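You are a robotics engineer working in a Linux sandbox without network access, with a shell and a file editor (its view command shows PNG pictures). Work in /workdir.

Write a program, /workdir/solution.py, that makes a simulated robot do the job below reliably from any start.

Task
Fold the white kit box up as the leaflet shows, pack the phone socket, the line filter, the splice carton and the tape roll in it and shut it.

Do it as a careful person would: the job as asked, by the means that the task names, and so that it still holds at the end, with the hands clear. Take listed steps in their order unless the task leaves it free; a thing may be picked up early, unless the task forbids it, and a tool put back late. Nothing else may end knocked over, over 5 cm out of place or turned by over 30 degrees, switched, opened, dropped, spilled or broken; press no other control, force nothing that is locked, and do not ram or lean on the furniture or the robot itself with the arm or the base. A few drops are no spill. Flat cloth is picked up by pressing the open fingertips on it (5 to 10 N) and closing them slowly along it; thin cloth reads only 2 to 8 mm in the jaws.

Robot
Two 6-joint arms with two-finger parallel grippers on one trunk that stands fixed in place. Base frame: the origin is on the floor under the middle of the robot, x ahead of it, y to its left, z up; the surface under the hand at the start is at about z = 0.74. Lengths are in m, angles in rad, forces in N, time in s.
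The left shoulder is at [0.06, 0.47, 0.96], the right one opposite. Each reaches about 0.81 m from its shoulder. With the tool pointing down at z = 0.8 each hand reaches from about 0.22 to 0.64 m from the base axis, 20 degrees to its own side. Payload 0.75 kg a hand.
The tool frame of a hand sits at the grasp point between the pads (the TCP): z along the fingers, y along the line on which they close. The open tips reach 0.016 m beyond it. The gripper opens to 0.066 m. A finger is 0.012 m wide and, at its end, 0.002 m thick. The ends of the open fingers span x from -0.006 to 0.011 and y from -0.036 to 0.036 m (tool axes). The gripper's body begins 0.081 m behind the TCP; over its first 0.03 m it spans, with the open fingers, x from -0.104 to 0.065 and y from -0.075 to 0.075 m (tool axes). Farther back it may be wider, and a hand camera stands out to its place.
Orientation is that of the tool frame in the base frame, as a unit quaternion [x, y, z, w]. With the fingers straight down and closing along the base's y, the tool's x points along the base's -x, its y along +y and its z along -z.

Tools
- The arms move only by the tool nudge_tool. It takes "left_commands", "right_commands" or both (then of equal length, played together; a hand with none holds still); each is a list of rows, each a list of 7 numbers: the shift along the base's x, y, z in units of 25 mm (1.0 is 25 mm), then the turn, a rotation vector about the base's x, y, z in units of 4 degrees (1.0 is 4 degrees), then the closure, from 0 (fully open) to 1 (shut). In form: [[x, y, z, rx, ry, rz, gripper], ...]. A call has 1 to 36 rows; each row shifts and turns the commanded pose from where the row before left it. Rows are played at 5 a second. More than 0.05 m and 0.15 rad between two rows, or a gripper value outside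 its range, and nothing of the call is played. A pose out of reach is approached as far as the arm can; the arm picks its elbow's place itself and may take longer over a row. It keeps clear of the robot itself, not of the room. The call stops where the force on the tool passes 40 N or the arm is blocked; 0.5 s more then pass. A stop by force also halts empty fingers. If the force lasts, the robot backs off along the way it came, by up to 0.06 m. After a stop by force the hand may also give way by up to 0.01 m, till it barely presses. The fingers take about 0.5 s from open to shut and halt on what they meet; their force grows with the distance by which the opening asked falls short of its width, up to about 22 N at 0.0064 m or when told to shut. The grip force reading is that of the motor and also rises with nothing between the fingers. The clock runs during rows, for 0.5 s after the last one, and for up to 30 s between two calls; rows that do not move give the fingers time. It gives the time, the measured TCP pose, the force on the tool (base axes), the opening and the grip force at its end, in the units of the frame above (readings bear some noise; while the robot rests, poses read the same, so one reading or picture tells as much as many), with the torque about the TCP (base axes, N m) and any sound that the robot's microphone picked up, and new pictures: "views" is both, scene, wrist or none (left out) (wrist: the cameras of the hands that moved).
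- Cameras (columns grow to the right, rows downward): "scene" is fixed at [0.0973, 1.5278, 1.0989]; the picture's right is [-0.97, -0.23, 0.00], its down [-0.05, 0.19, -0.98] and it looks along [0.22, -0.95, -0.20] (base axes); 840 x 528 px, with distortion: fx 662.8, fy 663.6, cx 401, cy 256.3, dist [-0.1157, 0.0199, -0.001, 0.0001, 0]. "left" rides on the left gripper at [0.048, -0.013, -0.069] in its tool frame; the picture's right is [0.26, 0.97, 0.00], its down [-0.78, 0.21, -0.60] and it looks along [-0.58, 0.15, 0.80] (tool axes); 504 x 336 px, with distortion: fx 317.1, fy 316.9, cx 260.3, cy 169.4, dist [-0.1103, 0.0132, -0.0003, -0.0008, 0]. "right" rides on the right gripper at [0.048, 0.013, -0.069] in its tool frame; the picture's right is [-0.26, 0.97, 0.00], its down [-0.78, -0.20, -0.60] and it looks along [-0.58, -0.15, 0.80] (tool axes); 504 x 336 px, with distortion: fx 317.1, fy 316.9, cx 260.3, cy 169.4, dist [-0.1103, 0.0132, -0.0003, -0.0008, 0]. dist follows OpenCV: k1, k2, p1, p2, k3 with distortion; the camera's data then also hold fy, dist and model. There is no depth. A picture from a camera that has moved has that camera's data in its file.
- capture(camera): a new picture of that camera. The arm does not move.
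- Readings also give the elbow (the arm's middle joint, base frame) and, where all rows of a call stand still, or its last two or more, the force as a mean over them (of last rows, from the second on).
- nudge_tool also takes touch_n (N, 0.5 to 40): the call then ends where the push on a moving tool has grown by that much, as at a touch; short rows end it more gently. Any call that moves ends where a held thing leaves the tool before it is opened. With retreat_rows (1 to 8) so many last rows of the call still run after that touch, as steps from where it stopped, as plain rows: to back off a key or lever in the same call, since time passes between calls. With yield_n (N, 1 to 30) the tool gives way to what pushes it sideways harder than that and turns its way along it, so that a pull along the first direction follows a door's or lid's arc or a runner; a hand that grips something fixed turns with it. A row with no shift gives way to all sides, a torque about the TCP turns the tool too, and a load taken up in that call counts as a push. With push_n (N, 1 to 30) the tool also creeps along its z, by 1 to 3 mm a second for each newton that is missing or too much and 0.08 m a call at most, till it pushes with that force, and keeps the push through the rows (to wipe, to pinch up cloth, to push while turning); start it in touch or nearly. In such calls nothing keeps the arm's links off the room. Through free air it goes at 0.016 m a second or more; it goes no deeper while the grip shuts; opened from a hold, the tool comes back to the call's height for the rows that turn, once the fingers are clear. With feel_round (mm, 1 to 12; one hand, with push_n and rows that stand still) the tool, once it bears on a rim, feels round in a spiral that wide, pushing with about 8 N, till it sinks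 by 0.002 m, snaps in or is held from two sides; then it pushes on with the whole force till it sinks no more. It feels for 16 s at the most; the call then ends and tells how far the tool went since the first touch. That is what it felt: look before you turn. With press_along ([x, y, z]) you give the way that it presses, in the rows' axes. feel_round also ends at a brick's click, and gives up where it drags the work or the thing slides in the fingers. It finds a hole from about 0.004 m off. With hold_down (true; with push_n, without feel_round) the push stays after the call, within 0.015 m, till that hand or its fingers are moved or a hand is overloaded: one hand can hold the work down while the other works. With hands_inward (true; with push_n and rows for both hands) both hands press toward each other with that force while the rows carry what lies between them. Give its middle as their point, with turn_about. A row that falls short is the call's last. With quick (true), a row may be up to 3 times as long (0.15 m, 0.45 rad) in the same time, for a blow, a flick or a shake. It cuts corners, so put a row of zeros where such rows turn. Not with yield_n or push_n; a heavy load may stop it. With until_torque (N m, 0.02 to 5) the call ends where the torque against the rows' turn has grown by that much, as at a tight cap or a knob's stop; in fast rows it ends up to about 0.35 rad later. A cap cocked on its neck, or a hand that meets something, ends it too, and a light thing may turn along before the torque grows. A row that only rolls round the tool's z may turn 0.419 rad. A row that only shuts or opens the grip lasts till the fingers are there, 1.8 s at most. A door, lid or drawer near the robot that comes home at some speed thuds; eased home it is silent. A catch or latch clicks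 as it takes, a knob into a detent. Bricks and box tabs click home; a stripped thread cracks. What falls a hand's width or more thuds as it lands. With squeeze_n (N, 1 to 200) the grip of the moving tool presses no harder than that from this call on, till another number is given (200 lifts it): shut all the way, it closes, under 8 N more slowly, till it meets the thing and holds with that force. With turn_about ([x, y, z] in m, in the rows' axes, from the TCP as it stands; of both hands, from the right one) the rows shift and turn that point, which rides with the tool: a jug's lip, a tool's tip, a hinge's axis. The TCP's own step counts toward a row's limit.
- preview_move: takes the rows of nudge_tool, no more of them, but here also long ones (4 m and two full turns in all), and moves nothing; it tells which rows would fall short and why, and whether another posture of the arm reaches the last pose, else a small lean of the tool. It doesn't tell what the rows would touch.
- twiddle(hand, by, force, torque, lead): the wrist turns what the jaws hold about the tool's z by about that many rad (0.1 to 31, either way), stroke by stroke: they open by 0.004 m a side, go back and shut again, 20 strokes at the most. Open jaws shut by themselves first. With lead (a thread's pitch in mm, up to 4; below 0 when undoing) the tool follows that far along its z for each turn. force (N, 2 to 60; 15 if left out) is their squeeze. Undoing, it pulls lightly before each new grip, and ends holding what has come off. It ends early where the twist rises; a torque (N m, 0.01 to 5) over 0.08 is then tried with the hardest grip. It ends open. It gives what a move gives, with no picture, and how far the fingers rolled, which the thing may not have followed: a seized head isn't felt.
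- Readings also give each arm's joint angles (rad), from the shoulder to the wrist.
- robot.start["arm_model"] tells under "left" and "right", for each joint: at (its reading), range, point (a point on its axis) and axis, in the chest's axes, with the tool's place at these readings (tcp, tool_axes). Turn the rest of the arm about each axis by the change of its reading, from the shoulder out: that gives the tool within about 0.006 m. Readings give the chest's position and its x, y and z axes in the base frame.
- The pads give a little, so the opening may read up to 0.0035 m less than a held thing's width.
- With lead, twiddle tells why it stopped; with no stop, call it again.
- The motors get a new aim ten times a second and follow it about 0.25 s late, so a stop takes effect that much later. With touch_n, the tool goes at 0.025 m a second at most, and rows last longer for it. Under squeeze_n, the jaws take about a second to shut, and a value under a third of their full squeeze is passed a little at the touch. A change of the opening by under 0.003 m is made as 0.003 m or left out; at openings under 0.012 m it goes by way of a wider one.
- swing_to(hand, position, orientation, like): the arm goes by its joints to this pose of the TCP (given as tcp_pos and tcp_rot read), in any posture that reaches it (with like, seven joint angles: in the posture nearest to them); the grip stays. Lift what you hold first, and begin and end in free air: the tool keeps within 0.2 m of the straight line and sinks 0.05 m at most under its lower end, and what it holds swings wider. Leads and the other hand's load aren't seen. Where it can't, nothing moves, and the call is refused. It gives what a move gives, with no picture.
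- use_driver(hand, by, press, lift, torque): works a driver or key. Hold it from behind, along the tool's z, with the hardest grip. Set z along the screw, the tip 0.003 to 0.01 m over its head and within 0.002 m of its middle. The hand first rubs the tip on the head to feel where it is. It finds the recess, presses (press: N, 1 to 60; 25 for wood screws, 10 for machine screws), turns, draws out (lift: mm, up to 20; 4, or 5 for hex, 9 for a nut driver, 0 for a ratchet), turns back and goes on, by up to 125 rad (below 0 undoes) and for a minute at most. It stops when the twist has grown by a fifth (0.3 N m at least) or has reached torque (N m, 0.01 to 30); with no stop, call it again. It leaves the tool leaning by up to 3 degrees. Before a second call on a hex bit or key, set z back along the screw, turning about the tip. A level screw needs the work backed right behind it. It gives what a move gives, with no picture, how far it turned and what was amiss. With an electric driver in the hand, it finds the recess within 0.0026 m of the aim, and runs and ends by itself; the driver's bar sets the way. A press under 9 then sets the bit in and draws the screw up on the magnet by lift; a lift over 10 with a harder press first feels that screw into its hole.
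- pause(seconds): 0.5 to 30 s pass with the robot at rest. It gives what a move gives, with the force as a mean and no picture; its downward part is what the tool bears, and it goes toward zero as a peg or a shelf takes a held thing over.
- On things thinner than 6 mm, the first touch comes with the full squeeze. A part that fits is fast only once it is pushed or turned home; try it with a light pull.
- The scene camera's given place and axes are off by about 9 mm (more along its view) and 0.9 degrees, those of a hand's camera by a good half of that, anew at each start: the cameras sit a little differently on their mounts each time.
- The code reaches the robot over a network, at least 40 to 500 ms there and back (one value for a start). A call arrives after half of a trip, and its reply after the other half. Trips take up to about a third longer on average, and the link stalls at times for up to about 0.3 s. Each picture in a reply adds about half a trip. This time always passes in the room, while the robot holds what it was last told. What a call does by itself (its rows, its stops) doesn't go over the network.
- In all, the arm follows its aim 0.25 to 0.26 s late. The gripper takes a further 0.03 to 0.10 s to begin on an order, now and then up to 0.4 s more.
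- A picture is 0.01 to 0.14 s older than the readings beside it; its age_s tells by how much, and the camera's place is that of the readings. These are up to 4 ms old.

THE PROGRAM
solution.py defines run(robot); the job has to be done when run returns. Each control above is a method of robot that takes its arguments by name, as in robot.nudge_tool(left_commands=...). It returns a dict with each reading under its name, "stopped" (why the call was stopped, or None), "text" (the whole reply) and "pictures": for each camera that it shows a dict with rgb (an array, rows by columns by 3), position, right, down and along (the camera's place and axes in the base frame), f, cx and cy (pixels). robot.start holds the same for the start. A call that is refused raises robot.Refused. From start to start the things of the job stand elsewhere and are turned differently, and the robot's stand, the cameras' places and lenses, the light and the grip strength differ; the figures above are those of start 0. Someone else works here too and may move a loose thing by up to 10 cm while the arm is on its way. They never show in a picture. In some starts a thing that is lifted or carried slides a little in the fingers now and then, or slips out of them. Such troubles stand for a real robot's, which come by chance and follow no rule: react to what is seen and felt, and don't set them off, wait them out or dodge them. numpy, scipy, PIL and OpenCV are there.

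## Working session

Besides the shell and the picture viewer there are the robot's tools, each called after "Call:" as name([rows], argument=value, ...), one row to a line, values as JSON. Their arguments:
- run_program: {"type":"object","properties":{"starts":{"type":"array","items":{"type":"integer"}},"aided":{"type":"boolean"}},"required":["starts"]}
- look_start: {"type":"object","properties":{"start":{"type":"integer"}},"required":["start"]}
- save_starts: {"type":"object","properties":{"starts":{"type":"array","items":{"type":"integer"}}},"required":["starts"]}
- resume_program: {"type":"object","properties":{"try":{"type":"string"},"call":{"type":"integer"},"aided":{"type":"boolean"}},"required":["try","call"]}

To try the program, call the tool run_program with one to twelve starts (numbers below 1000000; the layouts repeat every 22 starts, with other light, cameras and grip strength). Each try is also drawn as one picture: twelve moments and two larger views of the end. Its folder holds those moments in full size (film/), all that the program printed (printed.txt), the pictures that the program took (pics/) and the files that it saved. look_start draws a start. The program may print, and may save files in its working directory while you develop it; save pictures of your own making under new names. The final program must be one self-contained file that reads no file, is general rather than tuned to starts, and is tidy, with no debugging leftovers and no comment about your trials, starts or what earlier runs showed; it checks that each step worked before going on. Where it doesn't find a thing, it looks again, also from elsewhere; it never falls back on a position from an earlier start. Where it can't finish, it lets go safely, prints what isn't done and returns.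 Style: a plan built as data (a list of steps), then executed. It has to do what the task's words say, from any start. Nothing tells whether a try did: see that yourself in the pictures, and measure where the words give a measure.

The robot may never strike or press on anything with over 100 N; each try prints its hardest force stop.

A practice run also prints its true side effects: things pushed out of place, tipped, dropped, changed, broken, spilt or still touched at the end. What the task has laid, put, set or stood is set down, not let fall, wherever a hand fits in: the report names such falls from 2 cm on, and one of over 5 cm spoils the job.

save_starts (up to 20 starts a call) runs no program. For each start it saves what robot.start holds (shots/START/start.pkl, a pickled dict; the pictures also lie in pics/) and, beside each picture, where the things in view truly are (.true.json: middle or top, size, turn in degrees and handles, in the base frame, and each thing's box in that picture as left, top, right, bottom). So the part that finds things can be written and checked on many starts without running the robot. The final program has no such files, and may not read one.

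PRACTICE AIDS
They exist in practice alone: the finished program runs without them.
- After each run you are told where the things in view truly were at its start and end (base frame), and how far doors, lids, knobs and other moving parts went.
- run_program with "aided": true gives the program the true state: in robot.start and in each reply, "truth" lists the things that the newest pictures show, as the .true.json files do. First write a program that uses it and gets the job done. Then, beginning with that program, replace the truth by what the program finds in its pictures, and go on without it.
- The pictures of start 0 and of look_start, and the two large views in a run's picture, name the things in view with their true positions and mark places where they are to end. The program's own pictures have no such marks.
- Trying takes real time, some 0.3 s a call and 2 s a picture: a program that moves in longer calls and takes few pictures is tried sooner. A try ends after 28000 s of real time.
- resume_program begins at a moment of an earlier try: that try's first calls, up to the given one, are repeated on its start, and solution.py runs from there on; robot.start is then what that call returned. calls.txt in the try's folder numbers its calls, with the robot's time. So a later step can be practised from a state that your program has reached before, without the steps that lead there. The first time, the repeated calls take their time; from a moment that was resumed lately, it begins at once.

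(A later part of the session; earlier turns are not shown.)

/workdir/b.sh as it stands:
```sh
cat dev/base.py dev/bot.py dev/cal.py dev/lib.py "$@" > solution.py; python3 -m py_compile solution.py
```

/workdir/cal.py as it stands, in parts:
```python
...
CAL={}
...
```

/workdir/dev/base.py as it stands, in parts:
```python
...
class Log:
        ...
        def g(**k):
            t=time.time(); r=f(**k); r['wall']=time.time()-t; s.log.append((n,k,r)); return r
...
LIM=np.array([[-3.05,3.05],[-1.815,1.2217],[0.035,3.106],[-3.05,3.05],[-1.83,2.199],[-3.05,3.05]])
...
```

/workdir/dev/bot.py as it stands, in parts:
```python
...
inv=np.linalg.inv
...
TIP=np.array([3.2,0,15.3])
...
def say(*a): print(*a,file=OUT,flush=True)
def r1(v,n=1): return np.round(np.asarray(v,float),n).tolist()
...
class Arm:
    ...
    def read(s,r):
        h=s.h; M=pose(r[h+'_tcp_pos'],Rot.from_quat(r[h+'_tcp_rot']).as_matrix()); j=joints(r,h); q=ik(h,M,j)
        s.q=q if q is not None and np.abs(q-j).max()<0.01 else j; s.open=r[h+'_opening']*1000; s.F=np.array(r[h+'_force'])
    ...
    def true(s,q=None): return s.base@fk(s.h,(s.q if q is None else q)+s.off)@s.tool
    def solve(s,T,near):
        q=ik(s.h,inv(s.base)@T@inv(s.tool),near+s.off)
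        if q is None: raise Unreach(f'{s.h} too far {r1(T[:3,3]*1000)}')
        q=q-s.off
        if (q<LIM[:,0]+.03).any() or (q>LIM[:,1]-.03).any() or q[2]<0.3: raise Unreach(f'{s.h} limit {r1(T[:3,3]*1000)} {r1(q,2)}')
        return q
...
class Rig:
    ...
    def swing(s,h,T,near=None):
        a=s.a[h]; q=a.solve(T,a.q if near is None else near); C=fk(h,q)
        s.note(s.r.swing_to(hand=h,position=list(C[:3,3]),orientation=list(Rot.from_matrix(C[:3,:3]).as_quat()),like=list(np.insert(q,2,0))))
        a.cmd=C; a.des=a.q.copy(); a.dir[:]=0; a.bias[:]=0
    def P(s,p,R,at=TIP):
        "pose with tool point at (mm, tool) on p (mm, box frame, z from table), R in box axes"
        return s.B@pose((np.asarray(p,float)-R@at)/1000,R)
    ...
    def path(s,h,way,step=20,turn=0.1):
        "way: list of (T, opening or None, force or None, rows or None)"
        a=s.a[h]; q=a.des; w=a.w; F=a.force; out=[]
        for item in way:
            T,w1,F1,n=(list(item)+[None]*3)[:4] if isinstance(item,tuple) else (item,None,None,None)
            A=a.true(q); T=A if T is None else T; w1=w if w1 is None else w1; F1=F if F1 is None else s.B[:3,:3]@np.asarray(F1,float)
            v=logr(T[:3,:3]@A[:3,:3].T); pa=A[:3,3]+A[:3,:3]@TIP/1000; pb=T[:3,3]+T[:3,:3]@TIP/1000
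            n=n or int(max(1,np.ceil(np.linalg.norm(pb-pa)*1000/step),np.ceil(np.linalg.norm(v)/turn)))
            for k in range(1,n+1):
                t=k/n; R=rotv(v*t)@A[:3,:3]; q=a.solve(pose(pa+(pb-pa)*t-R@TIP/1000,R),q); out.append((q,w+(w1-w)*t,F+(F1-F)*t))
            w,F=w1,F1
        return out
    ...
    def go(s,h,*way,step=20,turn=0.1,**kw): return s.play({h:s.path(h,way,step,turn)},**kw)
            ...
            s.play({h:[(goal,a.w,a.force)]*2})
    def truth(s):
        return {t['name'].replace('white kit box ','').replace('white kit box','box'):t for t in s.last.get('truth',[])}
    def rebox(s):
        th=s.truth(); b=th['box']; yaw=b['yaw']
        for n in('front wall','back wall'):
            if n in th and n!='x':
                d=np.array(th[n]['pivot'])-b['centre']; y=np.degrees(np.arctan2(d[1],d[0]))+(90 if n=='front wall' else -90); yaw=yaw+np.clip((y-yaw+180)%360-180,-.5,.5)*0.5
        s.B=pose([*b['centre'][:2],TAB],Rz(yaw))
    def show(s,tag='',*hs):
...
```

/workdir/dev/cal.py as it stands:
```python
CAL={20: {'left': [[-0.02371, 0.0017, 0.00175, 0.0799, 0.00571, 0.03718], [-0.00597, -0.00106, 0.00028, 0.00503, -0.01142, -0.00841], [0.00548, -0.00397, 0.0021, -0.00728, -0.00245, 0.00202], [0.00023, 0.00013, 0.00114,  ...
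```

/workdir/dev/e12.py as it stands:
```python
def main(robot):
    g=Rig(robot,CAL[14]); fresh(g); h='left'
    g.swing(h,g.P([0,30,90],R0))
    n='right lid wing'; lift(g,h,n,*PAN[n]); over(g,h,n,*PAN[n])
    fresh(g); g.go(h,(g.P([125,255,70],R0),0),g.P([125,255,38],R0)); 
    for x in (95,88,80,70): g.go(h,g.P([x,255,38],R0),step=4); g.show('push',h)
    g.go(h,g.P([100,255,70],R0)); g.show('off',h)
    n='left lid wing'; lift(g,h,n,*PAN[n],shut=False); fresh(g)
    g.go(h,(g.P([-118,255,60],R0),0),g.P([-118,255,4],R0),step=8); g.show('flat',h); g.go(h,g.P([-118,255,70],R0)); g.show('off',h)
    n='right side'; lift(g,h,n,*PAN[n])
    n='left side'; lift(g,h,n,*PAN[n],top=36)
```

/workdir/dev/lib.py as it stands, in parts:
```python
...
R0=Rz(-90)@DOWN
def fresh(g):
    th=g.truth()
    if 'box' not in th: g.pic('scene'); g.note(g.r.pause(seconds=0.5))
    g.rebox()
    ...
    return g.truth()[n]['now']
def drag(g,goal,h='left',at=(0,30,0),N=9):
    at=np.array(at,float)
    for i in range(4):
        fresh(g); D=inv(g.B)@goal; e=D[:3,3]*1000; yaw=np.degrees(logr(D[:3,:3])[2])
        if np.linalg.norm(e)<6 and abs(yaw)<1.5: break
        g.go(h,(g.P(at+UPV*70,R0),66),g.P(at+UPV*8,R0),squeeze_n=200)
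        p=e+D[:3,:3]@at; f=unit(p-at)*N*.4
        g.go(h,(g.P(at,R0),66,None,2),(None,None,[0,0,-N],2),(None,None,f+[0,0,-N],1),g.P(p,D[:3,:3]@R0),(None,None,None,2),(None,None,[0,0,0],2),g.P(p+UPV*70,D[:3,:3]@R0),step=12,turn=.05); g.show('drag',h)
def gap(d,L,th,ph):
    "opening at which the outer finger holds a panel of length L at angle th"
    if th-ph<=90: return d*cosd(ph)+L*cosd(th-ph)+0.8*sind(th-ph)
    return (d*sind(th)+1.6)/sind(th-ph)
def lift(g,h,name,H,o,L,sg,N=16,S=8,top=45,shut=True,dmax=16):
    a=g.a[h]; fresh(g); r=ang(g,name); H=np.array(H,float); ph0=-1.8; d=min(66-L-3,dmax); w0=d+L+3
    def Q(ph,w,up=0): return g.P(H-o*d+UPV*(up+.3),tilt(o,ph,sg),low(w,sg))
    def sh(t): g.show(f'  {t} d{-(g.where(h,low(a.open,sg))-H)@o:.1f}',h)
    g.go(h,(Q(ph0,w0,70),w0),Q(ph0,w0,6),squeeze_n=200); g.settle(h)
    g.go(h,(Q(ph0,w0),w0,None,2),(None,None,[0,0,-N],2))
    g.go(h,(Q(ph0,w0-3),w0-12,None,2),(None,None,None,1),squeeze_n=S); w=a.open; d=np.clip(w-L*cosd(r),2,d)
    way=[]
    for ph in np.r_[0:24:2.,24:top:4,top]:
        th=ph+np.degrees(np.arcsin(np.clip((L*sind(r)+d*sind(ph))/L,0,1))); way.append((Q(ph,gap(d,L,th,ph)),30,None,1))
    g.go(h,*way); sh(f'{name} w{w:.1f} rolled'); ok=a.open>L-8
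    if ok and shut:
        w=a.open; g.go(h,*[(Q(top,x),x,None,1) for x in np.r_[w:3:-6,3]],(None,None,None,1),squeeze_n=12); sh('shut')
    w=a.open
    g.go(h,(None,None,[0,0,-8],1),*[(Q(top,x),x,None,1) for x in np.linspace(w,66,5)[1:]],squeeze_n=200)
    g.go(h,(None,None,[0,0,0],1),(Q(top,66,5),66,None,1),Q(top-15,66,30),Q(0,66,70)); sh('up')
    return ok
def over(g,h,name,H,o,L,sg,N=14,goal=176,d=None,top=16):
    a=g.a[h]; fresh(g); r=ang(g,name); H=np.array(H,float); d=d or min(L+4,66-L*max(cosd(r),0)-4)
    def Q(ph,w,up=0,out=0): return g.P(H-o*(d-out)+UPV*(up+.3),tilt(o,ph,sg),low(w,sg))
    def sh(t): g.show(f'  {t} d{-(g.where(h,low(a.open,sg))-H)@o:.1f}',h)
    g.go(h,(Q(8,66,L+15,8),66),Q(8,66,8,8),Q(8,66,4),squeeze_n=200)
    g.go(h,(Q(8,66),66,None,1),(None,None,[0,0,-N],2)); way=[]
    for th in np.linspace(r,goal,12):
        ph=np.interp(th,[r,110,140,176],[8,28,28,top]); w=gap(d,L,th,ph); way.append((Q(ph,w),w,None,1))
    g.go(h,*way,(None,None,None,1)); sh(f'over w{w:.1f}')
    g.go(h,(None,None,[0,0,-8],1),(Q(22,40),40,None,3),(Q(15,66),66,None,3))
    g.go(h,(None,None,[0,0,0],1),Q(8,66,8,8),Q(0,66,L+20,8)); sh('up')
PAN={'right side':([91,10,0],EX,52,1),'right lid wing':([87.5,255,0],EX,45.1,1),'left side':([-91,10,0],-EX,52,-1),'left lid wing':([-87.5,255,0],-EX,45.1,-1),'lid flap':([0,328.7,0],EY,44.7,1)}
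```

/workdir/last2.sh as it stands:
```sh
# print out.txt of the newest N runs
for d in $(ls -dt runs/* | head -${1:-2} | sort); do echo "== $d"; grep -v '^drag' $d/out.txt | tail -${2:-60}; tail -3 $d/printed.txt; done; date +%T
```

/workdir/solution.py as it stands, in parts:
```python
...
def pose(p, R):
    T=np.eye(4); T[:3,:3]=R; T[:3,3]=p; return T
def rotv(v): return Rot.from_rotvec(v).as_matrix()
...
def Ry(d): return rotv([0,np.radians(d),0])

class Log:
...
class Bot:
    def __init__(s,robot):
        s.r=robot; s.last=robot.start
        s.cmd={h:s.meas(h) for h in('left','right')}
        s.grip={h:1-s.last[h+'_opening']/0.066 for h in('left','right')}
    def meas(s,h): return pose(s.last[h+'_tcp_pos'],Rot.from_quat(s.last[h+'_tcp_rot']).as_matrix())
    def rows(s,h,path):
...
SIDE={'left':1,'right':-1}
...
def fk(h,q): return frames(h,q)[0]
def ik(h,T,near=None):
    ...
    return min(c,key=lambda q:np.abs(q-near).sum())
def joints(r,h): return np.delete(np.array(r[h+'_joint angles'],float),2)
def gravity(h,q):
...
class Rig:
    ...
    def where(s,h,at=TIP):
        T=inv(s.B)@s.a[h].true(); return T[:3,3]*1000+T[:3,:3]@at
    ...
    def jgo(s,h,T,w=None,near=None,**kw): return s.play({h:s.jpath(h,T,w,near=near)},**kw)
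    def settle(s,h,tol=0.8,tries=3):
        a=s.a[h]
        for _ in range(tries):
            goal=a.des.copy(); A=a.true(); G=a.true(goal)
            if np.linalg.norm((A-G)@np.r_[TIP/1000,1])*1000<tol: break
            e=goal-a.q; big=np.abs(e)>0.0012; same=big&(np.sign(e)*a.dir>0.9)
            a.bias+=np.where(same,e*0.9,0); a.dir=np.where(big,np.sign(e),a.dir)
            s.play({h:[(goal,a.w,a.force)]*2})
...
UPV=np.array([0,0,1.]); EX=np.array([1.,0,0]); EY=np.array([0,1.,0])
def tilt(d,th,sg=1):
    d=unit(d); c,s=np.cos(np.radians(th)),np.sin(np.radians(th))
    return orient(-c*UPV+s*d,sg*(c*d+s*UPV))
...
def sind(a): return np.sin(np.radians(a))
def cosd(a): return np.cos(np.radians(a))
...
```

Call:
resume_program(try="018_start14", call=10, aided=true)

```text
start 14: the program crashed; ended at 31 s after 3 calls; force stops 0; side effects: none; picture: runs/020_start14/film.png
truly, at the start (base frame, m): white kit box middle [0.421, 0.092, 0.741], turned 6.0 degrees; phone socket middle [0.322, -0.235, 0.752], turned -99.0 degrees; white kit box inside top [0.421, 0.093, 0.742], turned 6.0 degrees; line filter middle [0.441, -0.206, 0.751], turned -88.0 degrees; splice carton middle [0.549, -0.219, 0.752], turned -80.0 degrees; tape roll middle [0.652, -0.23, 0.749], turned -173.0 degrees; white kit box inner wall middle [0.44, -0.084, 0.741], turned to -0.0 degrees (shut 90.0, open 0.0); white kit box left side middle [0.304, 0.079, 0.741], turned to 0.0 degrees (shut 90.0, open 0.0); white kit box wall top middle [0.437, -0.057, 0.741], turned to -0.0 degrees (shut 90.0, open 0.0); white kit box left front ear middle [0.318, -0.041, 0.741], turned to -0.0 degrees (shut 90.0, open 0.0); white kit box front wall middle [0.434, -0.028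, 0.741], turned to -0.0 degrees (shut 90.0, open 0.0); white kit box left back ear middle [0.292, 0.199, 0.741], turned to 0.0 degrees (shut 90.0, open 0.0); white kit box back wall middle [0.408, 0.212, 0.741], turned to -0.0 degrees (shut 90.0, open 0.0); white kit box right front ear middle [0.55, -0.017, 0.741], turned to -0.0 degrees (shut 90.0, open 0.0); white kit box left lid wing middle [0.287, 0.32, 0.741], turned to 0.0 degrees (shut 90.0, open 0.0); white kit box right side middle [0.537, 0.104, 0.741], turned to 0.0 degrees (shut 90.0, open 0.0)
truly, at the end (base frame, m): white kit box middle [0.45, 0.249, 0.741], turned 5.0 degrees; phone socket middle [0.322, -0.235, 0.752], turned -99.0 degrees; white kit box inside top [0.45, 0.251, 0.742], turned 5.0 degrees; line filter middle [0.441, -0.206, 0.751], turned -88.0 degrees; splice carton middle [0.549, -0.219, 0.752], turned -80.0 degrees; tape roll middle [0.652, -0.23, 0.749], turned -173.0 degrees; white kit box back wall middle [0.44, 0.37, 0.741], turned to 0.0 degrees (shut 90.0, open 0.0); white kit box left side middle [0.334, 0.24, 0.741], turned to 0.3 degrees (shut 90.0, open 0.0); white kit box right side middle [0.567, 0.259, 0.741], turned to 0.3 degrees (shut 90.0, open 0.0); white kit box left back ear middle [0.324, 0.359, 0.741], turned to 0.2 degrees (shut 90.0, open 0.0); white kit box right back ear middle [0.556, 0.379, 0.741], turned to 0.3 degrees (shut 90.0, open 0.0); white kit box front wall middle [0.46, 0.129, 0.741], turned to 0.0 degrees (shut 90.0, open 0.0); white kit box wall top middle [0.463, 0.101, 0.741], turned to 0.0 degrees (shut 90.0, open 0.0); white kit box left front ear middle [0.344, 0.118, 0.741], turned to 0.2 degrees (shut 90.0, open 0.0); white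 kit box right front ear middle [0.577, 0.138, 0.741], turned to 0.2 degrees (shut 90.0, open 0.0); white kit box inner wall middle [0.465, 0.073, 0.741], turned to 0.0 degrees (shut 90.0, open 0.0)
truly, parts that move: white kit box inner wall turns from 90 (shut) to 0 (open) degrees: -0 at the start, -0 to -0 on the way, 0 at the end; white kit box left side turns from 90 (shut) to 0 (open) degrees: 0 at the start, 0 to 0.3 on the way, 0.3 at the end; white kit box wall top turns from 90 (shut) to 0 (open) degrees: -0 at the start, -0 to -0 on the way, 0 at the end; white kit box left front ear turns from 90 (shut) to 0 (open) degrees: -0 at the start, -0 to 0.2 on the way, 0.2 at the end; white kit box front wall turns from 90 (shut) to 0 (open) degrees: -0 at the start, -0 to -0 on the way, 0 at the end; white kit box left back ear turns from 90 (shut) to 0 (open) degrees: 0 at the start, 0 to 0.2 on the way, 0.2 at the end; white kit box back wall turns from 90 (shut) to 0 (open) degrees: -0 at the start, -0 to -0 on the way, 0 at the end; white kit box right front ear turns from 90 (shut) to 0 (open) degrees: -0 at the start, -0 to 0.2 on the way, 0.2 at the end
Traceback (most recent call last):
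  File "solution.py", line 70, in run
    try: main(L)
         ~~~~^^^
  File "solution.py", line 289, in main
    n='right lid wing'; lift(g,h,n,*PAN[n]); over(g,h,n,*PAN[n])
                        ~~~~^^^^^^^^^^^^^^^
  File "solution.py", line 258, in lift
    a=g.a[h]; fresh(g); r=ang(g,name); H=np.array(H,float); ph0=-1.8; d=min(66-L-3,dmax); w0=d+L+3
                          ~~~^^^^^^^^
  File "solution.py", line 244, in ang
    return g.truth()[n]['now']
           ~~~~~~~~~^^^
KeyError: 'right lid wing'
```

```bash
cd /workdir; sh last2.sh 1
```

```text
== runs/020_start14
    return g.truth()[n]['now']
           ~~~~~~~~~^^^
KeyError: 'right lid wing'
08:43:28
```

```bash
cd /workdir; python3 - <<'P'
s=open('/workdir/dev/lib.py').read()
old=s[s.index('def fresh'):s.index('def drag')]
new='''KNOWN={}
def need(g,n):
    for c in ('left','scene','right'):
        if n in g.truth(): break
        r=g.r.capture(camera=c)
        if 'truth' in r: g.last=dict(g.last,truth=r['truth'])
    KNOWN.update(g.truth()); return n in g.truth()
def fresh(g):
    if need(g,'box'): g.rebox()
    else: say('box unseen')
def ang(g,n):
    if not need(g,n): say(n,'unseen')
    return KNOWN[n]['now'] if n in KNOWN else 0.
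'''
open('/workdir/dev/lib.py','w').write(s.replace(old,new))
s=open('/workdir/dev/base.py').read()
s=s.replace("    try: main(L)\n","    try: main(L)\n    except Exception:\n        import traceback; say(traceback.format_exc()[-700:])\n")
open('/workdir/dev/base.py','w').write(s)
import pickle
L=pickle.load(open('/workdir/runs/020_start14/log.pkl','rb'))
for n,k,r in L: print(n,k.get('camera'),[t['name'][14:] for t in r.get('truth',[])])
P
sed -i 's/g.go(h,(Q(ph0,w0,70),w0),Q(ph0,w0,6),squeeze_n=200); g.settle(h)/g.go(h,(Q(ph0,w0,70),w0),Q(ph0,w0,6),squeeze_n=200); g.settle(h); r=ang(g,name)/; s/a=g.a\[h\]; fresh(g); r=ang(g,name); H=np.array(H,float); ph0=-1.8/a=g.a[h]; fresh(g); H=np.array(H,float); ph0=-1.8/' dev/lib.py; sh b.sh dev/e12.py
```

```text
start None ['', '', 'inside', '', '', '', 'back wall', 'right side', 'left side', 'right back ear', 'front wall', 'left back ear', 'wall top', 'right front ear', 'left front ear', 'inner wall']
swing_to None ['', '', 'inside', '', '', '', 'back wall', 'left side', 'right side', 'left back ear', 'right back ear', 'front wall', 'wall top', 'left front ear', 'right front ear', 'inner wall']
capture scene ['', '', 'inside', '', '', '', 'back wall', 'left side', 'right side', 'left back ear', 'right back ear', 'front wall', 'wall top', 'left front ear', 'right front ear', 'inner wall']
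pause None ['', '', 'inside', '', '', '', 'back wall', 'left side', 'right side', 'left back ear', 'right back ear', 'front wall', 'wall top', 'left front ear', 'right front ear', 'inner wall']
```

Call:
resume_program(try="018_start14", call=10, aided=true)

```text
start 14: the program ran to its end; ended at 39 s after 7 calls; force stops 0; side effects: kit box lid is still touched; kit box right dust is still touched; picture: runs/021_start14/film.png
truly, at the start (base frame, m): white kit box middle [0.421, 0.092, 0.741], turned 6.0 degrees; phone socket middle [0.322, -0.235, 0.752], turned -99.0 degrees; white kit box inside top [0.421, 0.093, 0.742], turned 6.0 degrees; line filter middle [0.441, -0.206, 0.751], turned -88.0 degrees; splice carton middle [0.549, -0.219, 0.752], turned -80.0 degrees; tape roll middle [0.652, -0.23, 0.749], turned -173.0 degrees; white kit box inner wall middle [0.44, -0.084, 0.741], turned to -0.0 degrees (shut 90.0, open 0.0); white kit box left side middle [0.304, 0.079, 0.741], turned to 0.0 degrees (shut 90.0, open 0.0); white kit box wall top middle [0.437, -0.057, 0.741], turned to -0.0 degrees (shut 90.0, open 0.0); white kit box left front ear middle [0.318, -0.041, 0.741], turned to -0.0 degrees (shut 90.0, open 0.0); white kit box front wall middle [0.434, -0.028, 0.741], turned to -0.0 degrees (shut 90.0, open 0.0); white kit box left back ear middle [0.292, 0.199, 0.741], turned to 0.0 degrees (shut 90.0, open 0.0); white kit box back wall middle [0.408, 0.212, 0.741], turned to -0.0 degrees (shut 90.0, open 0.0); white kit box right front ear middle [0.55, -0.017, 0.741], turned to -0.0 degrees (shut 90.0, open 0.0); white kit box left lid wing middle [0.287, 0.32, 0.741], turned to 0.0 degrees (shut 90.0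, open 0.0); white kit box right side middle [0.537, 0.104, 0.741], turned to 0.0 degrees (shut 90.0, open 0.0)
truly, at the end (base frame, m): white kit box middle [0.451, 0.249, 0.741], turned 5.0 degrees; phone socket middle [0.322, -0.235, 0.752], turned -99.0 degrees; white kit box inside top [0.451, 0.251, 0.742], turned 5.0 degrees; line filter middle [0.441, -0.206, 0.751], turned -88.0 degrees; splice carton middle [0.549, -0.219, 0.752], turned -80.0 degrees; tape roll middle [0.652, -0.23, 0.749], turned -173.0 degrees; white kit box right lid wing middle [0.538, 0.499, 0.741], turned to 0.5 degrees (shut 90.0, open 0.0); white kit box lid middle [0.431, 0.486, 0.741], turned to 0.1 degrees (shut 90.0, open 0.0); white kit box right back ear middle [0.557, 0.379, 0.741], turned to 0.3 degrees (shut 90.0, open 0.0); white kit box lid flap middle [0.421, 0.599, 0.741], turned to 0.1 degrees (shut 90.0, open 0.0); white kit box back wall middle [0.44, 0.37, 0.741], turned to -0.1 degrees (shut 90.0, open 0.0); white kit box left lid wing middle [0.322, 0.481, 0.741], turned to 0.0 degrees (shut 90.0, open 0.0); white kit box right side middle [0.567, 0.259, 0.741], turned to 0.3 degrees (shut 90.0, open 0.0); white kit box left back ear middle [0.324, 0.359, 0.741], turned to 0.2 degrees (shut 90.0, open 0.0); white kit box left side middle [0.334, 0.24, 0.741], turned to 0.3 degrees (shut 90.0, open 0.0); white kit box right front ear middle [0.577, 0.138, 0.741], turned to 0.2 degrees (shut 90.0, open 0.0)
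truly, parts that move: white kit box inner wall turns from 90 (shut) to 0 (open) degrees: -0 at the start, -0 to -0 on the way, 0 at the end; white kit box left side turns from 90 (shut) to 0 (open) degrees: 0 at the start, 0 to 0.3 on the way, 0.3 at the end; white kit box wall top turns from 90 (shut) to 0 (open) degrees: -0 at the start, -0 to -0 on the way, 0 at the end; white kit box left front ear turns from 90 (shut) to 0 (open) degrees: -0 at the start, -0 to 0.2 on the way, 0.2 at the end; white kit box front wall turns from 90 (shut) to 0 (open) degrees: -0 at the start, -0 to -0 on the way, 0 at the end; white kit box left back ear turns from 90 (shut) to 0 (open) degrees: 0 at the start, 0 to 0.2 on the way, 0.2 at the end; white kit box back wall turns from 90 (shut) to 0 (open) degrees: -0 at the start, -0.1 to -0 on the way, -0.1 at the end; white kit box right front ear turns from 90 (shut) to 0 (open) degrees: -0 at the start, -0 to 0.2 on the way, 0.2 at the end
```

```bash
cd /workdir; sh last2.sh 1
```

```text
== runs/021_start14
                                                     ~~~~~~^^^^^^^^^^^^^^^^^
  File "solution.py", line 170, in path
    t=k/n; R=rotv(v*t)@A[:3,:3]; q=a.solve(pose(pa+(pb-pa)*t-R@TIP/1000,R),q); out.append((q,w+(w1-w)*t,F+(F1-F)*t))
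                                   ~~~~~~~^^^^^^^^^^^^^^^^^^^^^^^^^^^^^^^^^^^
  File "solution.py", line 137, in solve
    if (q<LIM[:,0]+.03).any() or (q>LIM[:,1]-.03).any() or q[2]<0.3: raise Unreach(f'{s.h} limit {r1(T[:3,3]*1000)} {r1(q,2)}')
                                                                     ^^^^^^^^^^^^^^^^^^^^^^^^^^^^^^^^^^^^^^^^^^^^^^^^^^^^^^^^^^
<run_path>.Unreach: left limit [514.7, 507.2, 769.3] [-0.06, 0.5, 2.12, -3.11, 0.16, 1.56]

08:44:48
```

```bash
cd /workdir; cat > dev/e12.py <<'P'
def main(robot):
    g=Rig(robot,CAL[14]); fresh(g); h='left'
    g.swing(h,g.P([0,30,90],R0))
    n='left side'; lift(g,h,n,*PAN[n])
    n='left lid wing'; lift(g,h,n,*PAN[n]); over(g,h,n,*PAN[n])
    fresh(g); g.go(h,(g.P([-125,255,70],R0),0),g.P([-125,255,38],R0)); 
    for x in (95,88,80,70): g.go(h,g.P([-x,255,38],R0),step=4); g.show('push',h)
    g.go(h,g.P([-100,255,70],R0)); g.show('off',h)
    n='lid flap'; lift(g,h,n,*PAN[n],shut=False); fresh(g)
    g.go(h,(g.P([0,358,60],R0),0),g.P([0,358,2],R0),step=8); g.show('flat',h); g.go(h,g.P([0,358,70],R0)); g.show('off',h)
    n='right side'; lift(g,h,n,[91,-50,0],*PAN[n][1:],top=36)
P
sh b.sh dev/e12.py
```

```text
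(no output)
```

Call:
resume_program(try="018_start14", call=10, aided=true)

```text
start 14: the program ran to its end; ended at 104 s after 37 calls; force stops 0; side effects: none; picture: runs/022_start14/film.png
truly, at the start (base frame, m): white kit box middle [0.421, 0.092, 0.741], turned 6.0 degrees; phone socket middle [0.322, -0.235, 0.752], turned -99.0 degrees; white kit box inside top [0.421, 0.093, 0.742], turned 6.0 degrees; line filter middle [0.441, -0.206, 0.751], turned -88.0 degrees; splice carton middle [0.549, -0.219, 0.752], turned -80.0 degrees; tape roll middle [0.652, -0.23, 0.749], turned -173.0 degrees; white kit box inner wall middle [0.44, -0.084, 0.741], turned to -0.0 degrees (shut 90.0, open 0.0); white kit box left side middle [0.304, 0.079, 0.741], turned to 0.0 degrees (shut 90.0, open 0.0); white kit box wall top middle [0.437, -0.057, 0.741], turned to -0.0 degrees (shut 90.0, open 0.0); white kit box left front ear middle [0.318, -0.041, 0.741], turned to -0.0 degrees (shut 90.0, open 0.0); white kit box front wall middle [0.434, -0.028, 0.741], turned to -0.0 degrees (shut 90.0, open 0.0); white kit box left back ear middle [0.292, 0.199, 0.741], turned to 0.0 degrees (shut 90.0, open 0.0); white kit box back wall middle [0.408, 0.212, 0.741], turned to -0.0 degrees (shut 90.0, open 0.0); white kit box right front ear middle [0.55, -0.017, 0.741], turned to -0.0 degrees (shut 90.0, open 0.0); white kit box left lid wing middle [0.287, 0.32, 0.741], turned to 0.0 degrees (shut 90.0, open 0.0); white kit box right side middle [0.537, 0.104, 0.741], turned to 0.0 degrees (shut 90.0, open 0.0)
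truly, at the end (base frame, m): white kit box middle [0.467, 0.247, 0.741], turned 6.0 degrees; phone socket middle [0.322, -0.235, 0.752], turned -99.0 degrees; white kit box inside top [0.467, 0.249, 0.742], turned 6.0 degrees; line filter middle [0.441, -0.206, 0.751], turned -88.0 degrees; splice carton middle [0.549, -0.219, 0.752], turned -80.0 degrees; tape roll middle [0.652, -0.23, 0.749], turned -173.0 degrees; white kit box lid flap middle [0.433, 0.596, 0.742], turned to 2.3 degrees (shut 90.0, open 0.0); white kit box lid middle [0.444, 0.484, 0.741], turned to 0.0 degrees (shut 90.0, open 0.0); white kit box right lid wing middle [0.551, 0.498, 0.741], turned to 0.7 degrees (shut 90.0, open 0.0); white kit box left lid wing middle [0.336, 0.477, 0.741], turned to 0.9 degrees (shut 90.0, open 0.0); white kit box back wall middle [0.455, 0.368, 0.741], turned to -0.0 degrees (shut 90.0, open 0.0); white kit box right back ear middle [0.571, 0.378, 0.741], turned to 0.1 degrees (shut 90.0, open 0.0); white kit box left back ear middle [0.339, 0.355, 0.741], turned to 0.2 degrees (shut 90.0, open 0.0); white kit box right side middle [0.584, 0.259, 0.741], turned to 0.0 degrees (shut 90.0, open 0.0); white kit box left side middle [0.351, 0.236, 0.741], turned to 0.4 degrees (shut 90.0, open 0.0); white kit box inner wall middle [0.484, 0.071, 0.741], turned to 0.0 degrees (shut 90.0, open 0.0)
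truly, parts that move: white kit box inner wall turns from 90 (shut) to 0 (open) degrees: -0 at the start, -0 to -0 on the way, 0 at the end; white kit box left side turns from 90 (shut) to 0 (open) degrees: 0 at the start, 0 to 0.5 on the way, 0.4 at the end; white kit box wall top turns from 90 (shut) to 0 (open) degrees: -0 at the start, -0 to -0 on the way, -0 at the end; white kit box left front ear turns from 90 (shut) to 0 (open) degrees: -0 at the start, -0 to 0.3 on the way, 0.1 at the end; white kit box front wall turns from 90 (shut) to 0 (open) degrees: -0 at the start, -0 to 0.2 on the way, 0.2 at the end; white kit box left back ear turns from 90 (shut) to 0 (open) degrees: 0 at the start, 0 to 0.4 on the way, 0.2 at the end; white kit box back wall turns from 90 (shut) to 0 (open) degrees: -0 at the start, -0.2 to 0.1 on the way, -0 at the end; white kit box right front ear turns from 90 (shut) to 0 (open) degrees: -0 at the start, -0 to 0.2 on the way, 0.2 at the end
```

```bash
cd /workdir; sh last2.sh 1
```

```text
== runs/022_start14
  left side w62.3 rolled d3.1 t42 l[-98.3, 9.1, 11.2] e[3.2, -0.9, -9.9] w28.6 F[-11, 8, 16] g0.0 | box -5,-1,1 yaw0 tilt0 
  up d10.4 t46 l[-113.4, 7.6, 71.3] e[0.3, -2.4, 1.0] w65.6 F[6, -4, -3] g0.1 | box 6,-3,1 yaw-1 tilt0 
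  left lid wing w60.1 rolled d10.9 t57 l[-87.4, 255.9, 11.5] e[4.4, 0.9, -8.1] w29.5 F[-12, -1, 16] g0.0 | box -2,0,1 yaw1 tilt0 
  up d16.5 t62 l[-104.0, 256.3, 73.4] e[1.5, 1.3, 3.1] w66.0 F[7, 1, -3] g0.0 | box 6,1,1 yaw1 tilt0 
  over w8.1 d15.9 t68 l[-75.1, 255.2, 1.9] e[-0.6, 0.2, 0.5] w7.2 F[2, 0, 8] g0.1 | box 1,-0,1 yaw1 tilt0 
  up d10.5 t71 l[-110.0, 254.9, 66.7] e[1.6, -0.1, 1.3] w66.0 F[6, -1, -4] g0.1 | box 6,0,1 yaw1 tilt0 FL1
push t75 l[-92.4, 255.8, 38.3] e[2.6, 0.8, 0.3] w0.0 F[-7, 0, 2] g26.2 | box 0,-0,1 yaw-0 tilt0 FL1
push t76 l[-85.9, 255.6, 38.2] e[2.1, 0.6, 0.2] w0.0 F[-6, 0, 2] g26.3 | box 0,-0,1 yaw-0 tilt0 FL1
push t77 l[-79.1, 256.0, 38.6] e[0.9, 1.0, 0.6] w0.0 F[-6, 0, 1] g25.5 | box 0,-0,1 yaw-0 tilt0 FL1
push t78 l[-68.1, 255.7, 39.3] e[1.9, 0.7, 1.3] w0.0 F[-7, -2, 2] g25.7 | box 0,-0,1 yaw-0 tilt0 FL1
off t79 l[-95.6, 255.8, 72.6] e[4.4, 0.8, 2.6] w0.0 F[6, 0, -4] g25.2 | box 0,-0,1 yaw-0 tilt0 FL1
  lid flap w59.8 rolled d7.8 t93 l[-0.1, 331.2, 11.0] e[-0.1, -1.5, -8.4] w28.3 F[-8, 2, 16] g0.0 | box 0,3,1 yaw-0 tilt0 FL2
  up d12.4 t97 l[3.0, 349.3, 73.1] e[3.0, 2.7, 2.8] w66.0 F[0, -1, -6] g0.1 | box -1,-1,1 yaw-0 tilt0 FL2
flat t102 l[-0.5, 359.2, 3.3] e[-0.5, 1.2, 1.3] w0.0 F[0, 1, 3] g23.6 | box 0,0,1 yaw0 tilt0 FL2
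off t104 l[3.2, 360.1, 72.4] e[3.2, 2.1, 2.4] w0.0 F[-1, -1, -6] g24.4 | box 0,0,1 yaw0 tilt0 FL2
                                                     ~~~~~~^^^^^^^^^^^^^^^^^
  File "solution.py", line 170, in path
    t=k/n; R=rotv(v*t)@A[:3,:3]; q=a.solve(pose(pa+(pb-pa)*t-R@TIP/1000,R),q); out.append((q,w+(w1-w)*t,F+(F1-F)*t))
                                   ~~~~~~~^^^^^^^^^^^^^^^^^^^^^^^^^^^^^^^^^^^
  File "solution.py", line 137, in solve
    if (q<LIM[:,0]+.03).any() or (q>LIM[:,1]-.03).any() or q[2]<0.3: raise Unreach(f'{s.h} limit {r1(T[:3,3]*1000)} {r1(q,2)}')
                                                                     ^^^^^^^^^^^^^^^^^^^^^^^^^^^^^^^^^^^^^^^^^^^^^^^^^^^^^^^^^^
<run_path>.Unreach: left limit [585.2, 205.4, 776.6] [0.48, 1.2, 0.48, -0.03, 1.52, -0.95]

08:47:52
```

```bash
cd /workdir; cat > an15.py <<'P'
import sys,os
os.chdir('/tmp')
exec(open('/workdir/dev/base.py').read()); exec(open('/workdir/dev/bot.py').read()); exec(open('/workdir/dev/cal.py').read())
for run in sys.argv[1:]:
    L=pickle.load(open(f'/workdir/runs/{run}/log.pkl','rb')); a=Arm('left',L[0][2],CAL[int(run[-2:])]['left']); print(run)
    for i,(n,k,r) in enumerate(L):
        if n=='nudge_tool' and k.get('squeeze_n',200)<100 and len(k['left_commands'])==3:
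            s=''
            for j in (i-1,i):
                r=L[j][2]
                a.read(r); T=a.true(); z=[(T@np.r_[(TIP+[x,y*a.open/2,0])/1000,1])[2]*1000-740 for y in(1,-1) for x in(4.9,-4.8)]
                s+=f" | z{r1(z)} w{a.open:.1f} g{r['left_gripper_force']} F{r1(a.F,0)}"
            print(k['squeeze_n'],s)
P
python3 an15.py 017_start14 018_start14 018_start20 019_start14 022_start14
```

```text
017_start14
4  | z[-1.7, -1.7, 0.4, 0.3] w66.0 g0.1 F[2.0, -1.0, 14.0] | z[-1.8, -1.8, 1.2, 1.1] w55.2 g2.2 F[13.0, -4.0, 6.0]
4  | z[-1.8, -1.8, 0.3, 0.3] w65.3 g0.1 F[-0.0, -0.0, 15.0] | z[-1.6, -1.5, 1.3, 1.3] w59.6 g3.0 F[10.0, -0.0, 8.0]
4  | z[1.0, 1.0, -1.3, -1.3] w65.7 g0.0 F[-3.0, 3.0, 16.0] | z[0.9, 0.9, -1.6, -1.6] w62.6 g4.0 F[-11.0, 8.0, 22.0]
4  | z[0.9, 1.0, -1.6, -1.6] w65.3 g0.0 F[-5.0, -1.0, 23.0] | z[0.9, 1.0, -3.0, -3.0] w56.6 g3.4 F[-8.0, -1.0, 10.0]
018_start14
5  | z[-1.9, -1.9, 0.5, 0.4] w65.5 g0.0 F[0.0, 0.0, 17.0] | z[-1.6, -1.6, 0.2, 0.2] w62.3 g6.5 F[14.0, -4.0, 8.0]
5  | z[-1.3, -1.3, 0.2, 0.2] w65.9 g0.1 F[-2.0, -1.0, 14.0] | z[-1.0, -1.0, 0.4, 0.4] w56.1 g5.8 F[5.0, -1.0, 9.0]
018_start20
11  | z[-2.0, -2.0, -0.0, -0.0] w65.6 g0.2 F[-1.0, 1.0, 18.0] | z[-1.6, -1.5, -0.1, -0.0] w60.5 g8.8 F[13.0, -5.0, 10.0]
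11  | z[-2.4, -2.4, -0.2, -0.2] w64.8 g0.1 F[-6.0, -3.0, 19.0] | z[-2.1, -2.0, -0.3, -0.3] w59.1 g8.9 F[11.0, 1.0, 11.0]
019_start14
2  | z[-1.5, -1.4, 0.3, 0.3] w66.0 g0.0 F[8.0, -2.0, 17.0] | z[-1.7, -1.6, -0.1, -0.0] w58.8 g5.4 F[14.0, -5.0, 9.0]
2  | z[-2.0, -2.0, 0.0, 0.1] w65.8 g0.1 F[-4.0, 0.0, 18.0] | z[-1.6, -1.5, 0.1, 0.1] w59.3 g7.3 F[7.0, 1.0, 10.0]
8  | z[1.8, 1.8, -0.6, -0.6] w65.3 g0.1 F[3.0, -1.0, 24.0] | z[0.8, 0.7, -0.8, -0.9] w58.8 g6.7 F[-10.0, 6.0, 29.0]
8  | z[0.6, 0.6, -2.0, -2.0] w65.0 g0.0 F[-3.0, -2.0, 22.0] | z[0.8, 0.8, -1.9, -1.9] w62.9 g8.6 F[-4.0, -3.0, 19.0]
16  | z[-1.9, -1.9, 0.3, 0.2] w65.9 g0.0 F[0.0, -1.0, 27.0] | z[-1.7, -1.7, 0.3, 0.2] w60.1 g15.8 F[-0.0, 2.0, 24.0]
022_start14
8  | z[1.3, 1.3, -0.8, -0.9] w66.0 g0.1 F[1.0, 1.0, 24.0] | z[0.8, 0.7, -0.9, -0.9] w62.3 g6.2 F[-6.0, 5.0, 24.0]
8  | z[1.3, 1.3, -0.7, -0.7] w65.6 g0.1 F[2.0, -0.0, 30.0] | z[0.6, 0.6, -0.8, -0.7] w60.1 g5.3 F[-9.0, -2.0, 25.0]
8  | z[-1.6, -1.6, 0.3, 0.3] w63.8 g0.1 F[-0.0, 1.0, 20.0] | z[-1.5, -1.5, 0.1, 0.2] w59.8 g8.5 F[1.0, 1.0, 18.0]
```

```bash
cd /workdir; python3 - <<'P'
s=open('/workdir/dev/lib.py').read()
old=s[s.index('def lift'):s.index('def over')]
new='''def corner(p): return np.array([3.2-4.85*np.sign(p),0,15.3])
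def lift(g,h,name,H,o,L,sg,p=0,N=14,S=7,top=45,shut=True,dmax=16):
    a=g.a[h]; fresh(g); H=np.array(H,float); ph0=-2; d=min(66-L-3,dmax); w0=d+L+3
    def at(w): return corner(p)-[0,sg*w/2,0]
    def Q(ph,w,up=0): return g.P(H-o*d+UPV*(up+.3),tilt(o,ph,sg)@Ry(p),at(w))
    def sh(t): g.show(f'  {t} d{-(g.where(h,at(a.open))-H)@o:.1f}',h)
    g.jgo(h,Q(ph0,w0,75),w0); g.go(h,Q(ph0,w0,6),squeeze_n=200); g.settle(h); r=ang(g,name)
    g.go(h,(Q(ph0,w0),w0,None,2),(None,None,[0,0,-N],2))
    g.go(h,*[(Q(ph,w0-3),30,None,1) for ph in (-2,-1.8,-1.6,-1.4,-1.2,-1,-.8,-.6,-.3,0,1,3)],squeeze_n=S); w=a.open; d=np.clip(w-L*cosd(r),2,d); sh(f'{name} window th{ang(g,name)}')
    way=[]
    for ph in np.r_[5:24:2.5,25:top:4,top]:
        th=ph+np.degrees(np.arcsin(np.clip((L*sind(r)+d*sind(ph))/L,0,1))); way.append((Q(ph,gap(d,L,th,ph)),30,None,1))
    g.go(h,*way); sh(f'rolled'); ok=a.open>L-8
    if ok and shut:
        w=a.open; g.go(h,*[(Q(top,x),x,None,1) for x in np.r_[w:3:-6,3]],(None,None,None,1),squeeze_n=12); sh('shut')
    w=a.open
    g.go(h,(None,None,[0,0,-8],1),*[(Q(top,x),x,None,1) for x in np.linspace(w,66,5)[1:]],squeeze_n=200)
    g.go(h,(None,None,[0,0,0],1),(Q(top,66,5),66,None,1),Q(top-15,66,30),Q(0,66,70)); sh('up')
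    return ok
'''
open('/workdir/dev/lib.py','w').write(s.replace(old,new))
P
cat > dev/fake.py <<'P'
# kinematic dry run: python3 dev/fake.py x y yaw  (uses solution.py)
import sys,os,pickle,copy
import numpy as np
os.chdir('/tmp'); src=open('/workdir/solution.py').read(); exec(src)
X=[float(v) for v in sys.argv[1:4]]
class Fake:
    Refused=Exception
    def __init__(s):
        s.d=pickle.load(open('/workdir/runs/022_start14/log.pkl','rb'))[0][2]; s.d['time_s']=5; s.q={h:joints(s.d,h) for h in SIDE}; s.T={h:fk(h,s.q[h]) for h in SIDE}; s.start=s.rep()
    def rep(s):
        d=dict(s.d); d['text']=''; d['stopped']=None; d['truth']=[dict(name='white kit box',centre=[X[0],X[1],.741],yaw=X[2],tilt=0)]
        for h in SIDE: T=fk(h,s.q[h]); d[h+'_tcp_pos']=T[:3,3]; d[h+'_tcp_rot']=Rot.from_matrix(T[:3,:3]).as_quat(); d[h+'_joint angles']=np.insert(s.q[h],2,0)
        return d
    def pause(s,**k): return s.rep()
    def capture(s,**k): return s.rep()
    def swing_to(s,hand,position,orientation,like): s.q[hand]=np.delete(like,2); s.T[hand]=fk(hand,s.q[hand]); return s.rep()
    def nudge_tool(s,**k):
        for h in SIDE:
            Q=[s.q[h]]
            for r in k.get(h+'_commands',[]):
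                r=np.array(r); T=s.T[h]; s.T[h]=pose(T[:3,3]+r[:3]*.025,rotv(np.radians(r[3:6]*4))@T[:3,:3]); q=ik(h,s.T[h],s.q[h]); s.q[h]=q; Q.append(q); s.d[h+'_opening']=max(0.066*(1-r[6]),0.06*(k.get('squeeze_n',200)<100 or r[6]>.5 and r[6]<.6))
            if len(Q)>1:
                Q=np.array(Q); v=np.abs(np.diff(Q,axis=0)).max(); m=np.abs(Q[:,4]).min()
                if v>.2 or m<.2: say(f'     {h} n{len(Q)-1} maxstep {v:.2f} min q4 {m:.2f} end {r1(Q[-1],2)}')
        return s.rep()
Log.save=lambda s:None
run(Fake()); print(''.join(l[:110].rstrip()+'\n' for l in open('out.txt') if 'maxstep' in l or 'window' in l or 'Unreach' in l or 'Error' in l or l.startswith('#')))
P
cat > dev/e12.py <<'P'
def main(robot):
    g=Rig(robot,CAL[14]); fresh(g); h='left'
    g.swing(h,g.P([0,30,90],R0))
    n='right lid wing'; lift(g,h,n,*PAN[n],p=-15)
    n='left side'; lift(g,h,n,*PAN[n])
    n='left lid wing'; lift(g,h,n,*PAN[n]); over(g,h,n,*PAN[n])
    fresh(g); g.go(h,(g.P([-125,255,70],R0),0),g.P([-125,255,38],R0)); 
    for x in (95,88,80,70): g.go(h,g.P([-x,255,38],R0),step=4); g.show('push',h)
    g.go(h,g.P([-100,255,70],R0)); g.show('off',h)
    n='lid flap'; lift(g,h,n,*PAN[n],shut=False); fresh(g)
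    g.go(h,(g.P([0,358,60],R0),0),g.P([0,358,2],R0),step=8); g.show('flat',h); g.go(h,g.P([0,358,70],R0)); g.show('off',h)
    n='right side'; lift(g,h,n,[91,40,0],*PAN[n][1:],p=15,top=36)
P
sh b.sh dev/e12.py; python3 dev/fake.py .45 .25 5
```

```text
  right lid wing window th0.0 d19.6 t5 l[97.8, 251.5, 0.3] e[-4.2, 1.1, -2.9] w60.0 F[0, -1, -4] g0.1 | box 0,
Unreach: left limit [515.1, 507.8, 770.0] [-0.2, 0.53, 2.06, 1.5, 0.37, -3.18]
```

```bash
cd /workdir; python3 - <<'P'
s=open('/workdir/dev/bot.py').read()
s=s.replace("    def truth(s):",'''    def room(s,h,poses):
        "smallest margin to a joint limit, the stretched elbow or the straight wrist along these poses"
        a=s.a[h]; q=None; m=9
        for T in poses:
            q=ik(h,inv(a.base)@T@inv(a.tool),q)
            if q is None: return -9
            u=q-a.off; m=min(m,(u-LIM[:,0]).min(),(LIM[:,1]-u).min()*1.0,u[2]-.35,abs(u[4])-.1)
        return m
    def first(s,h,T):
        a=s.a[h]; return ik(h,inv(a.base)@T@inv(a.tool))-a.off
    def truth(s):''')
open('/workdir/dev/bot.py','w').write(s)
s=open('/workdir/dev/lib.py').read()
s=s.replace("    g.jgo(h,Q(ph0,w0,75),w0);",'''    best=[]
    for sg in(1,-1):
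        for p in(0,-12,12,-20,20): best.append((min(g.room(h,[Q(0,w0,75)]+[Q(x,w0) for x in np.linspace(0,top,7)]),.22)-abs(p)*.003-(p>0)*.005-.003*abs(g.a[h].q[5]-(g.first(h,Q(0,w0))[5] if g.room(h,[Q(0,w0)])>-9 else 0)),sg,p))
    m,sg,p=max(best); say('#',name,round(m,2),sg,p)
    g.jgo(h,Q(ph0,w0,75),w0,near=g.first(h,Q(ph0,w0,75)));''').replace("def lift(g,h,name,H,o,L,sg,p=0,","def lift(g,h,name,H,o,L,sg,").replace("    return ok\ndef over","    return sg\ndef over")
open('/workdir/dev/lib.py','w').write(s)
P
sed -i "s/,p=-15//; s/p=15,//; s/lift(g,h,n,\*PAN\[n\]); over(g,h,n,\*PAN\[n\])/sg=lift(g,h,n,*PAN[n]); over(g,h,n,*PAN[n][:3],sg)/" dev/e12.py; sh b.sh dev/e12.py; python3 dev/fake.py .45 .25 5 | grep -v window;  python3 dev/fake.py .385 .3 0 | grep -v window
```

```text
# right lid wing 0.18 1 12
     left n14 maxstep 0.42 min q4 0.29 end [0.07, 0.57, 2.23, -2.47, 0.46, 1.07]
     left n11 maxstep 0.56 min q4 0.32 end [0.02, 0.61, 1.45, -0.29, 1.12, -1.31]
# left side 0.22 -1 0
# left lid wing 0.22 -1 0
# lid flap 0.22 1 0
# right side 0.22 1 0
     left n12 maxstep 0.28 min q4 0.37 end [0.48, 0.65, 1.84, -1.25, 0.37, 0.14]
     left n5 maxstep 0.28 min q4 0.35 end [0.47, 0.63, 1.8, -1.21, 0.38, 0.09]
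     left n9 maxstep 0.41 min q4 0.38 end [0.34, 0.79, 1.1, -0.05, 1.26, -1.1]

# right lid wing 0.17 -1 12
     left n14 maxstep 0.30 min q4 0.42 end [-0.42, 0.54, 2.29, 2.04, 0.57, -0.89]
     left n11 maxstep 0.40 min q4 0.45 end [-0.26, 0.53, 1.59, 0.18, 1.1, 1.23]
# left side 0.22 1 0
# left lid wing 0.22 1 0
# lid flap 0.22 1 0
# right side 0.18 1 12
     left n12 maxstep 0.24 min q4 0.49 end [0.53, 0.54, 2.08, -1.49, 0.5, 0.39]
     left n5 maxstep 0.21 min q4 0.50 end [0.52, 0.53, 2.05, -1.47, 0.5, 0.35]
     left n9 maxstep 0.34 min q4 0.50 end [0.39, 0.61, 1.47, -0.27, 1.17, -1.04]
```

```bash
cd /workdir; python3 - <<'P'
s=open('/workdir/dev/bot.py').read()
old=s[s.index("            for k in range(1,n+1):\n                t=k/n; R=rotv"):s.index("            w,F=w1,F1")]
new='''            t=0
            while t<1-1e-6:
                dt=min(1/n,1-t)
                while True:
                    u=t+dt; R=rotv(v*u)@A[:3,:3]; q1=a.solve(pose(pa+(pb-pa)*u-R@TIP/1000,R),q)
                    if np.abs(q1-q).max()<0.18 or dt<.02/n: break
                    dt*=.7
                t,q=u,q1; out.append((q,w+(w1-w)*t,F+(F1-F)*t))
'''
open('/workdir/dev/bot.py','w').write(s.replace(old,new))
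P
sh b.sh dev/e12.py; python3 dev/fake.py .45 .25 5 | grep -v window
```

```text
# right lid wing 0.18 1 12
# left side 0.22 -1 0
# left lid wing 0.22 -1 0
# lid flap 0.22 1 0
# right side 0.22 1 0
```

Call:
resume_program(try="018_start14", call=10, aided=true)

```text
start 14: the program ran to its end; ended at 84 s after 29 calls; force stops 1, the hardest at 40 N; side effects: kit box lid is still touched; picture: runs/023_start14/film.png
truly, at the start (base frame, m): white kit box middle [0.421, 0.092, 0.741], turned 6.0 degrees; phone socket middle [0.322, -0.235, 0.752], turned -99.0 degrees; white kit box inside top [0.421, 0.093, 0.742], turned 6.0 degrees; line filter middle [0.441, -0.206, 0.751], turned -88.0 degrees; splice carton middle [0.549, -0.219, 0.752], turned -80.0 degrees; tape roll middle [0.652, -0.23, 0.749], turned -173.0 degrees; white kit box inner wall middle [0.44, -0.084, 0.741], turned to -0.0 degrees (shut 90.0, open 0.0); white kit box left side middle [0.304, 0.079, 0.741], turned to 0.0 degrees (shut 90.0, open 0.0); white kit box wall top middle [0.437, -0.057, 0.741], turned to -0.0 degrees (shut 90.0, open 0.0); white kit box left front ear middle [0.318, -0.041, 0.741], turned to -0.0 degrees (shut 90.0, open 0.0); white kit box front wall middle [0.434, -0.028, 0.741], turned to -0.0 degrees (shut 90.0, open 0.0); white kit box left back ear middle [0.292, 0.199, 0.741], turned to 0.0 degrees (shut 90.0, open 0.0); white kit box back wall middle [0.408, 0.212, 0.741], turned to -0.0 degrees (shut 90.0, open 0.0); white kit box right front ear middle [0.55, -0.017, 0.741], turned to -0.0 degrees (shut 90.0, open 0.0); white kit box left lid wing middle [0.287, 0.32, 0.741], turned to 0.0 degrees (shut 90.0, open 0.0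); white kit box right side middle [0.537, 0.104, 0.741], turned to 0.0 degrees (shut 90.0, open 0.0)
truly, at the end (base frame, m): white kit box middle [0.453, 0.248, 0.741], turned 4.0 degrees; phone socket middle [0.322, -0.235, 0.752], turned -99.0 degrees; white kit box inside top [0.453, 0.25, 0.742], turned 4.0 degrees; line filter middle [0.441, -0.206, 0.751], turned -88.0 degrees; splice carton middle [0.549, -0.219, 0.752], turned -80.0 degrees; tape roll middle [0.652, -0.23, 0.749], turned -173.0 degrees; white kit box left lid wing middle [0.329, 0.483, 0.741], turned to 0.3 degrees (shut 90.0, open 0.0); white kit box lid middle [0.438, 0.486, 0.741], turned to 0.1 degrees (shut 90.0, open 0.0); white kit box left back ear middle [0.33, 0.361, 0.751], turned to 0.2 degrees (shut 90.0, open 0.0); white kit box lid flap middle [0.431, 0.598, 0.741], turned to 0.5 degrees (shut 90.0, open 0.0); white kit box back wall middle [0.445, 0.369, 0.741], turned to -0.1 degrees (shut 90.0, open 0.0); white kit box right lid wing middle [0.545, 0.496, 0.743], turned to 6.5 degrees (shut 90.0, open 0.0); white kit box left side middle [0.338, 0.241, 0.751], turned to 21.6 degrees (shut 90.0, open 0.0); white kit box right back ear middle [0.562, 0.375, 0.741], turned to 0.1 degrees (shut 90.0, open 0.0); white kit box right side middle [0.57, 0.256, 0.741], turned to 0.4 degrees (shut 90.0, open 0.0); white kit box left front ear middle [0.346, 0.12, 0.751], turned to 0.1 degrees (shut 90.0, open 0.0)
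truly, parts that move: white kit box inner wall turns from 90 (shut) to 0 (open) degrees: -0 at the start, -0.1 to -0 on the way, -0.1 at the end; white kit box left side turns from 90 (shut) to 0 (open) degrees: 0 at the start, 0 to 52.9 on the way, 21.6 at the end; white kit box wall top turns from 90 (shut) to 0 (open) degrees: -0 at the start, -0 to -0 on the way, -0 at the end; white kit box left front ear turns from 90 (shut) to 0 (open) degrees: -0 at the start, -0 to 0.2 on the way, 0.1 at the end; white kit box front wall turns from 90 (shut) to 0 (open) degrees: -0 at the start, -0 to 0.4 on the way, 0.1 at the end; white kit box left back ear turns from 90 (shut) to 0 (open) degrees: 0 at the start, 0 to 0.2 on the way, 0.2 at the end; white kit box back wall turns from 90 (shut) to 0 (open) degrees: -0 at the start, -0.2 to 0.2 on the way, -0.1 at the end; white kit box right front ear turns from 90 (shut) to 0 (open) degrees: -0 at the start, -0 to 0.5 on the way, 0.5 at the end
```

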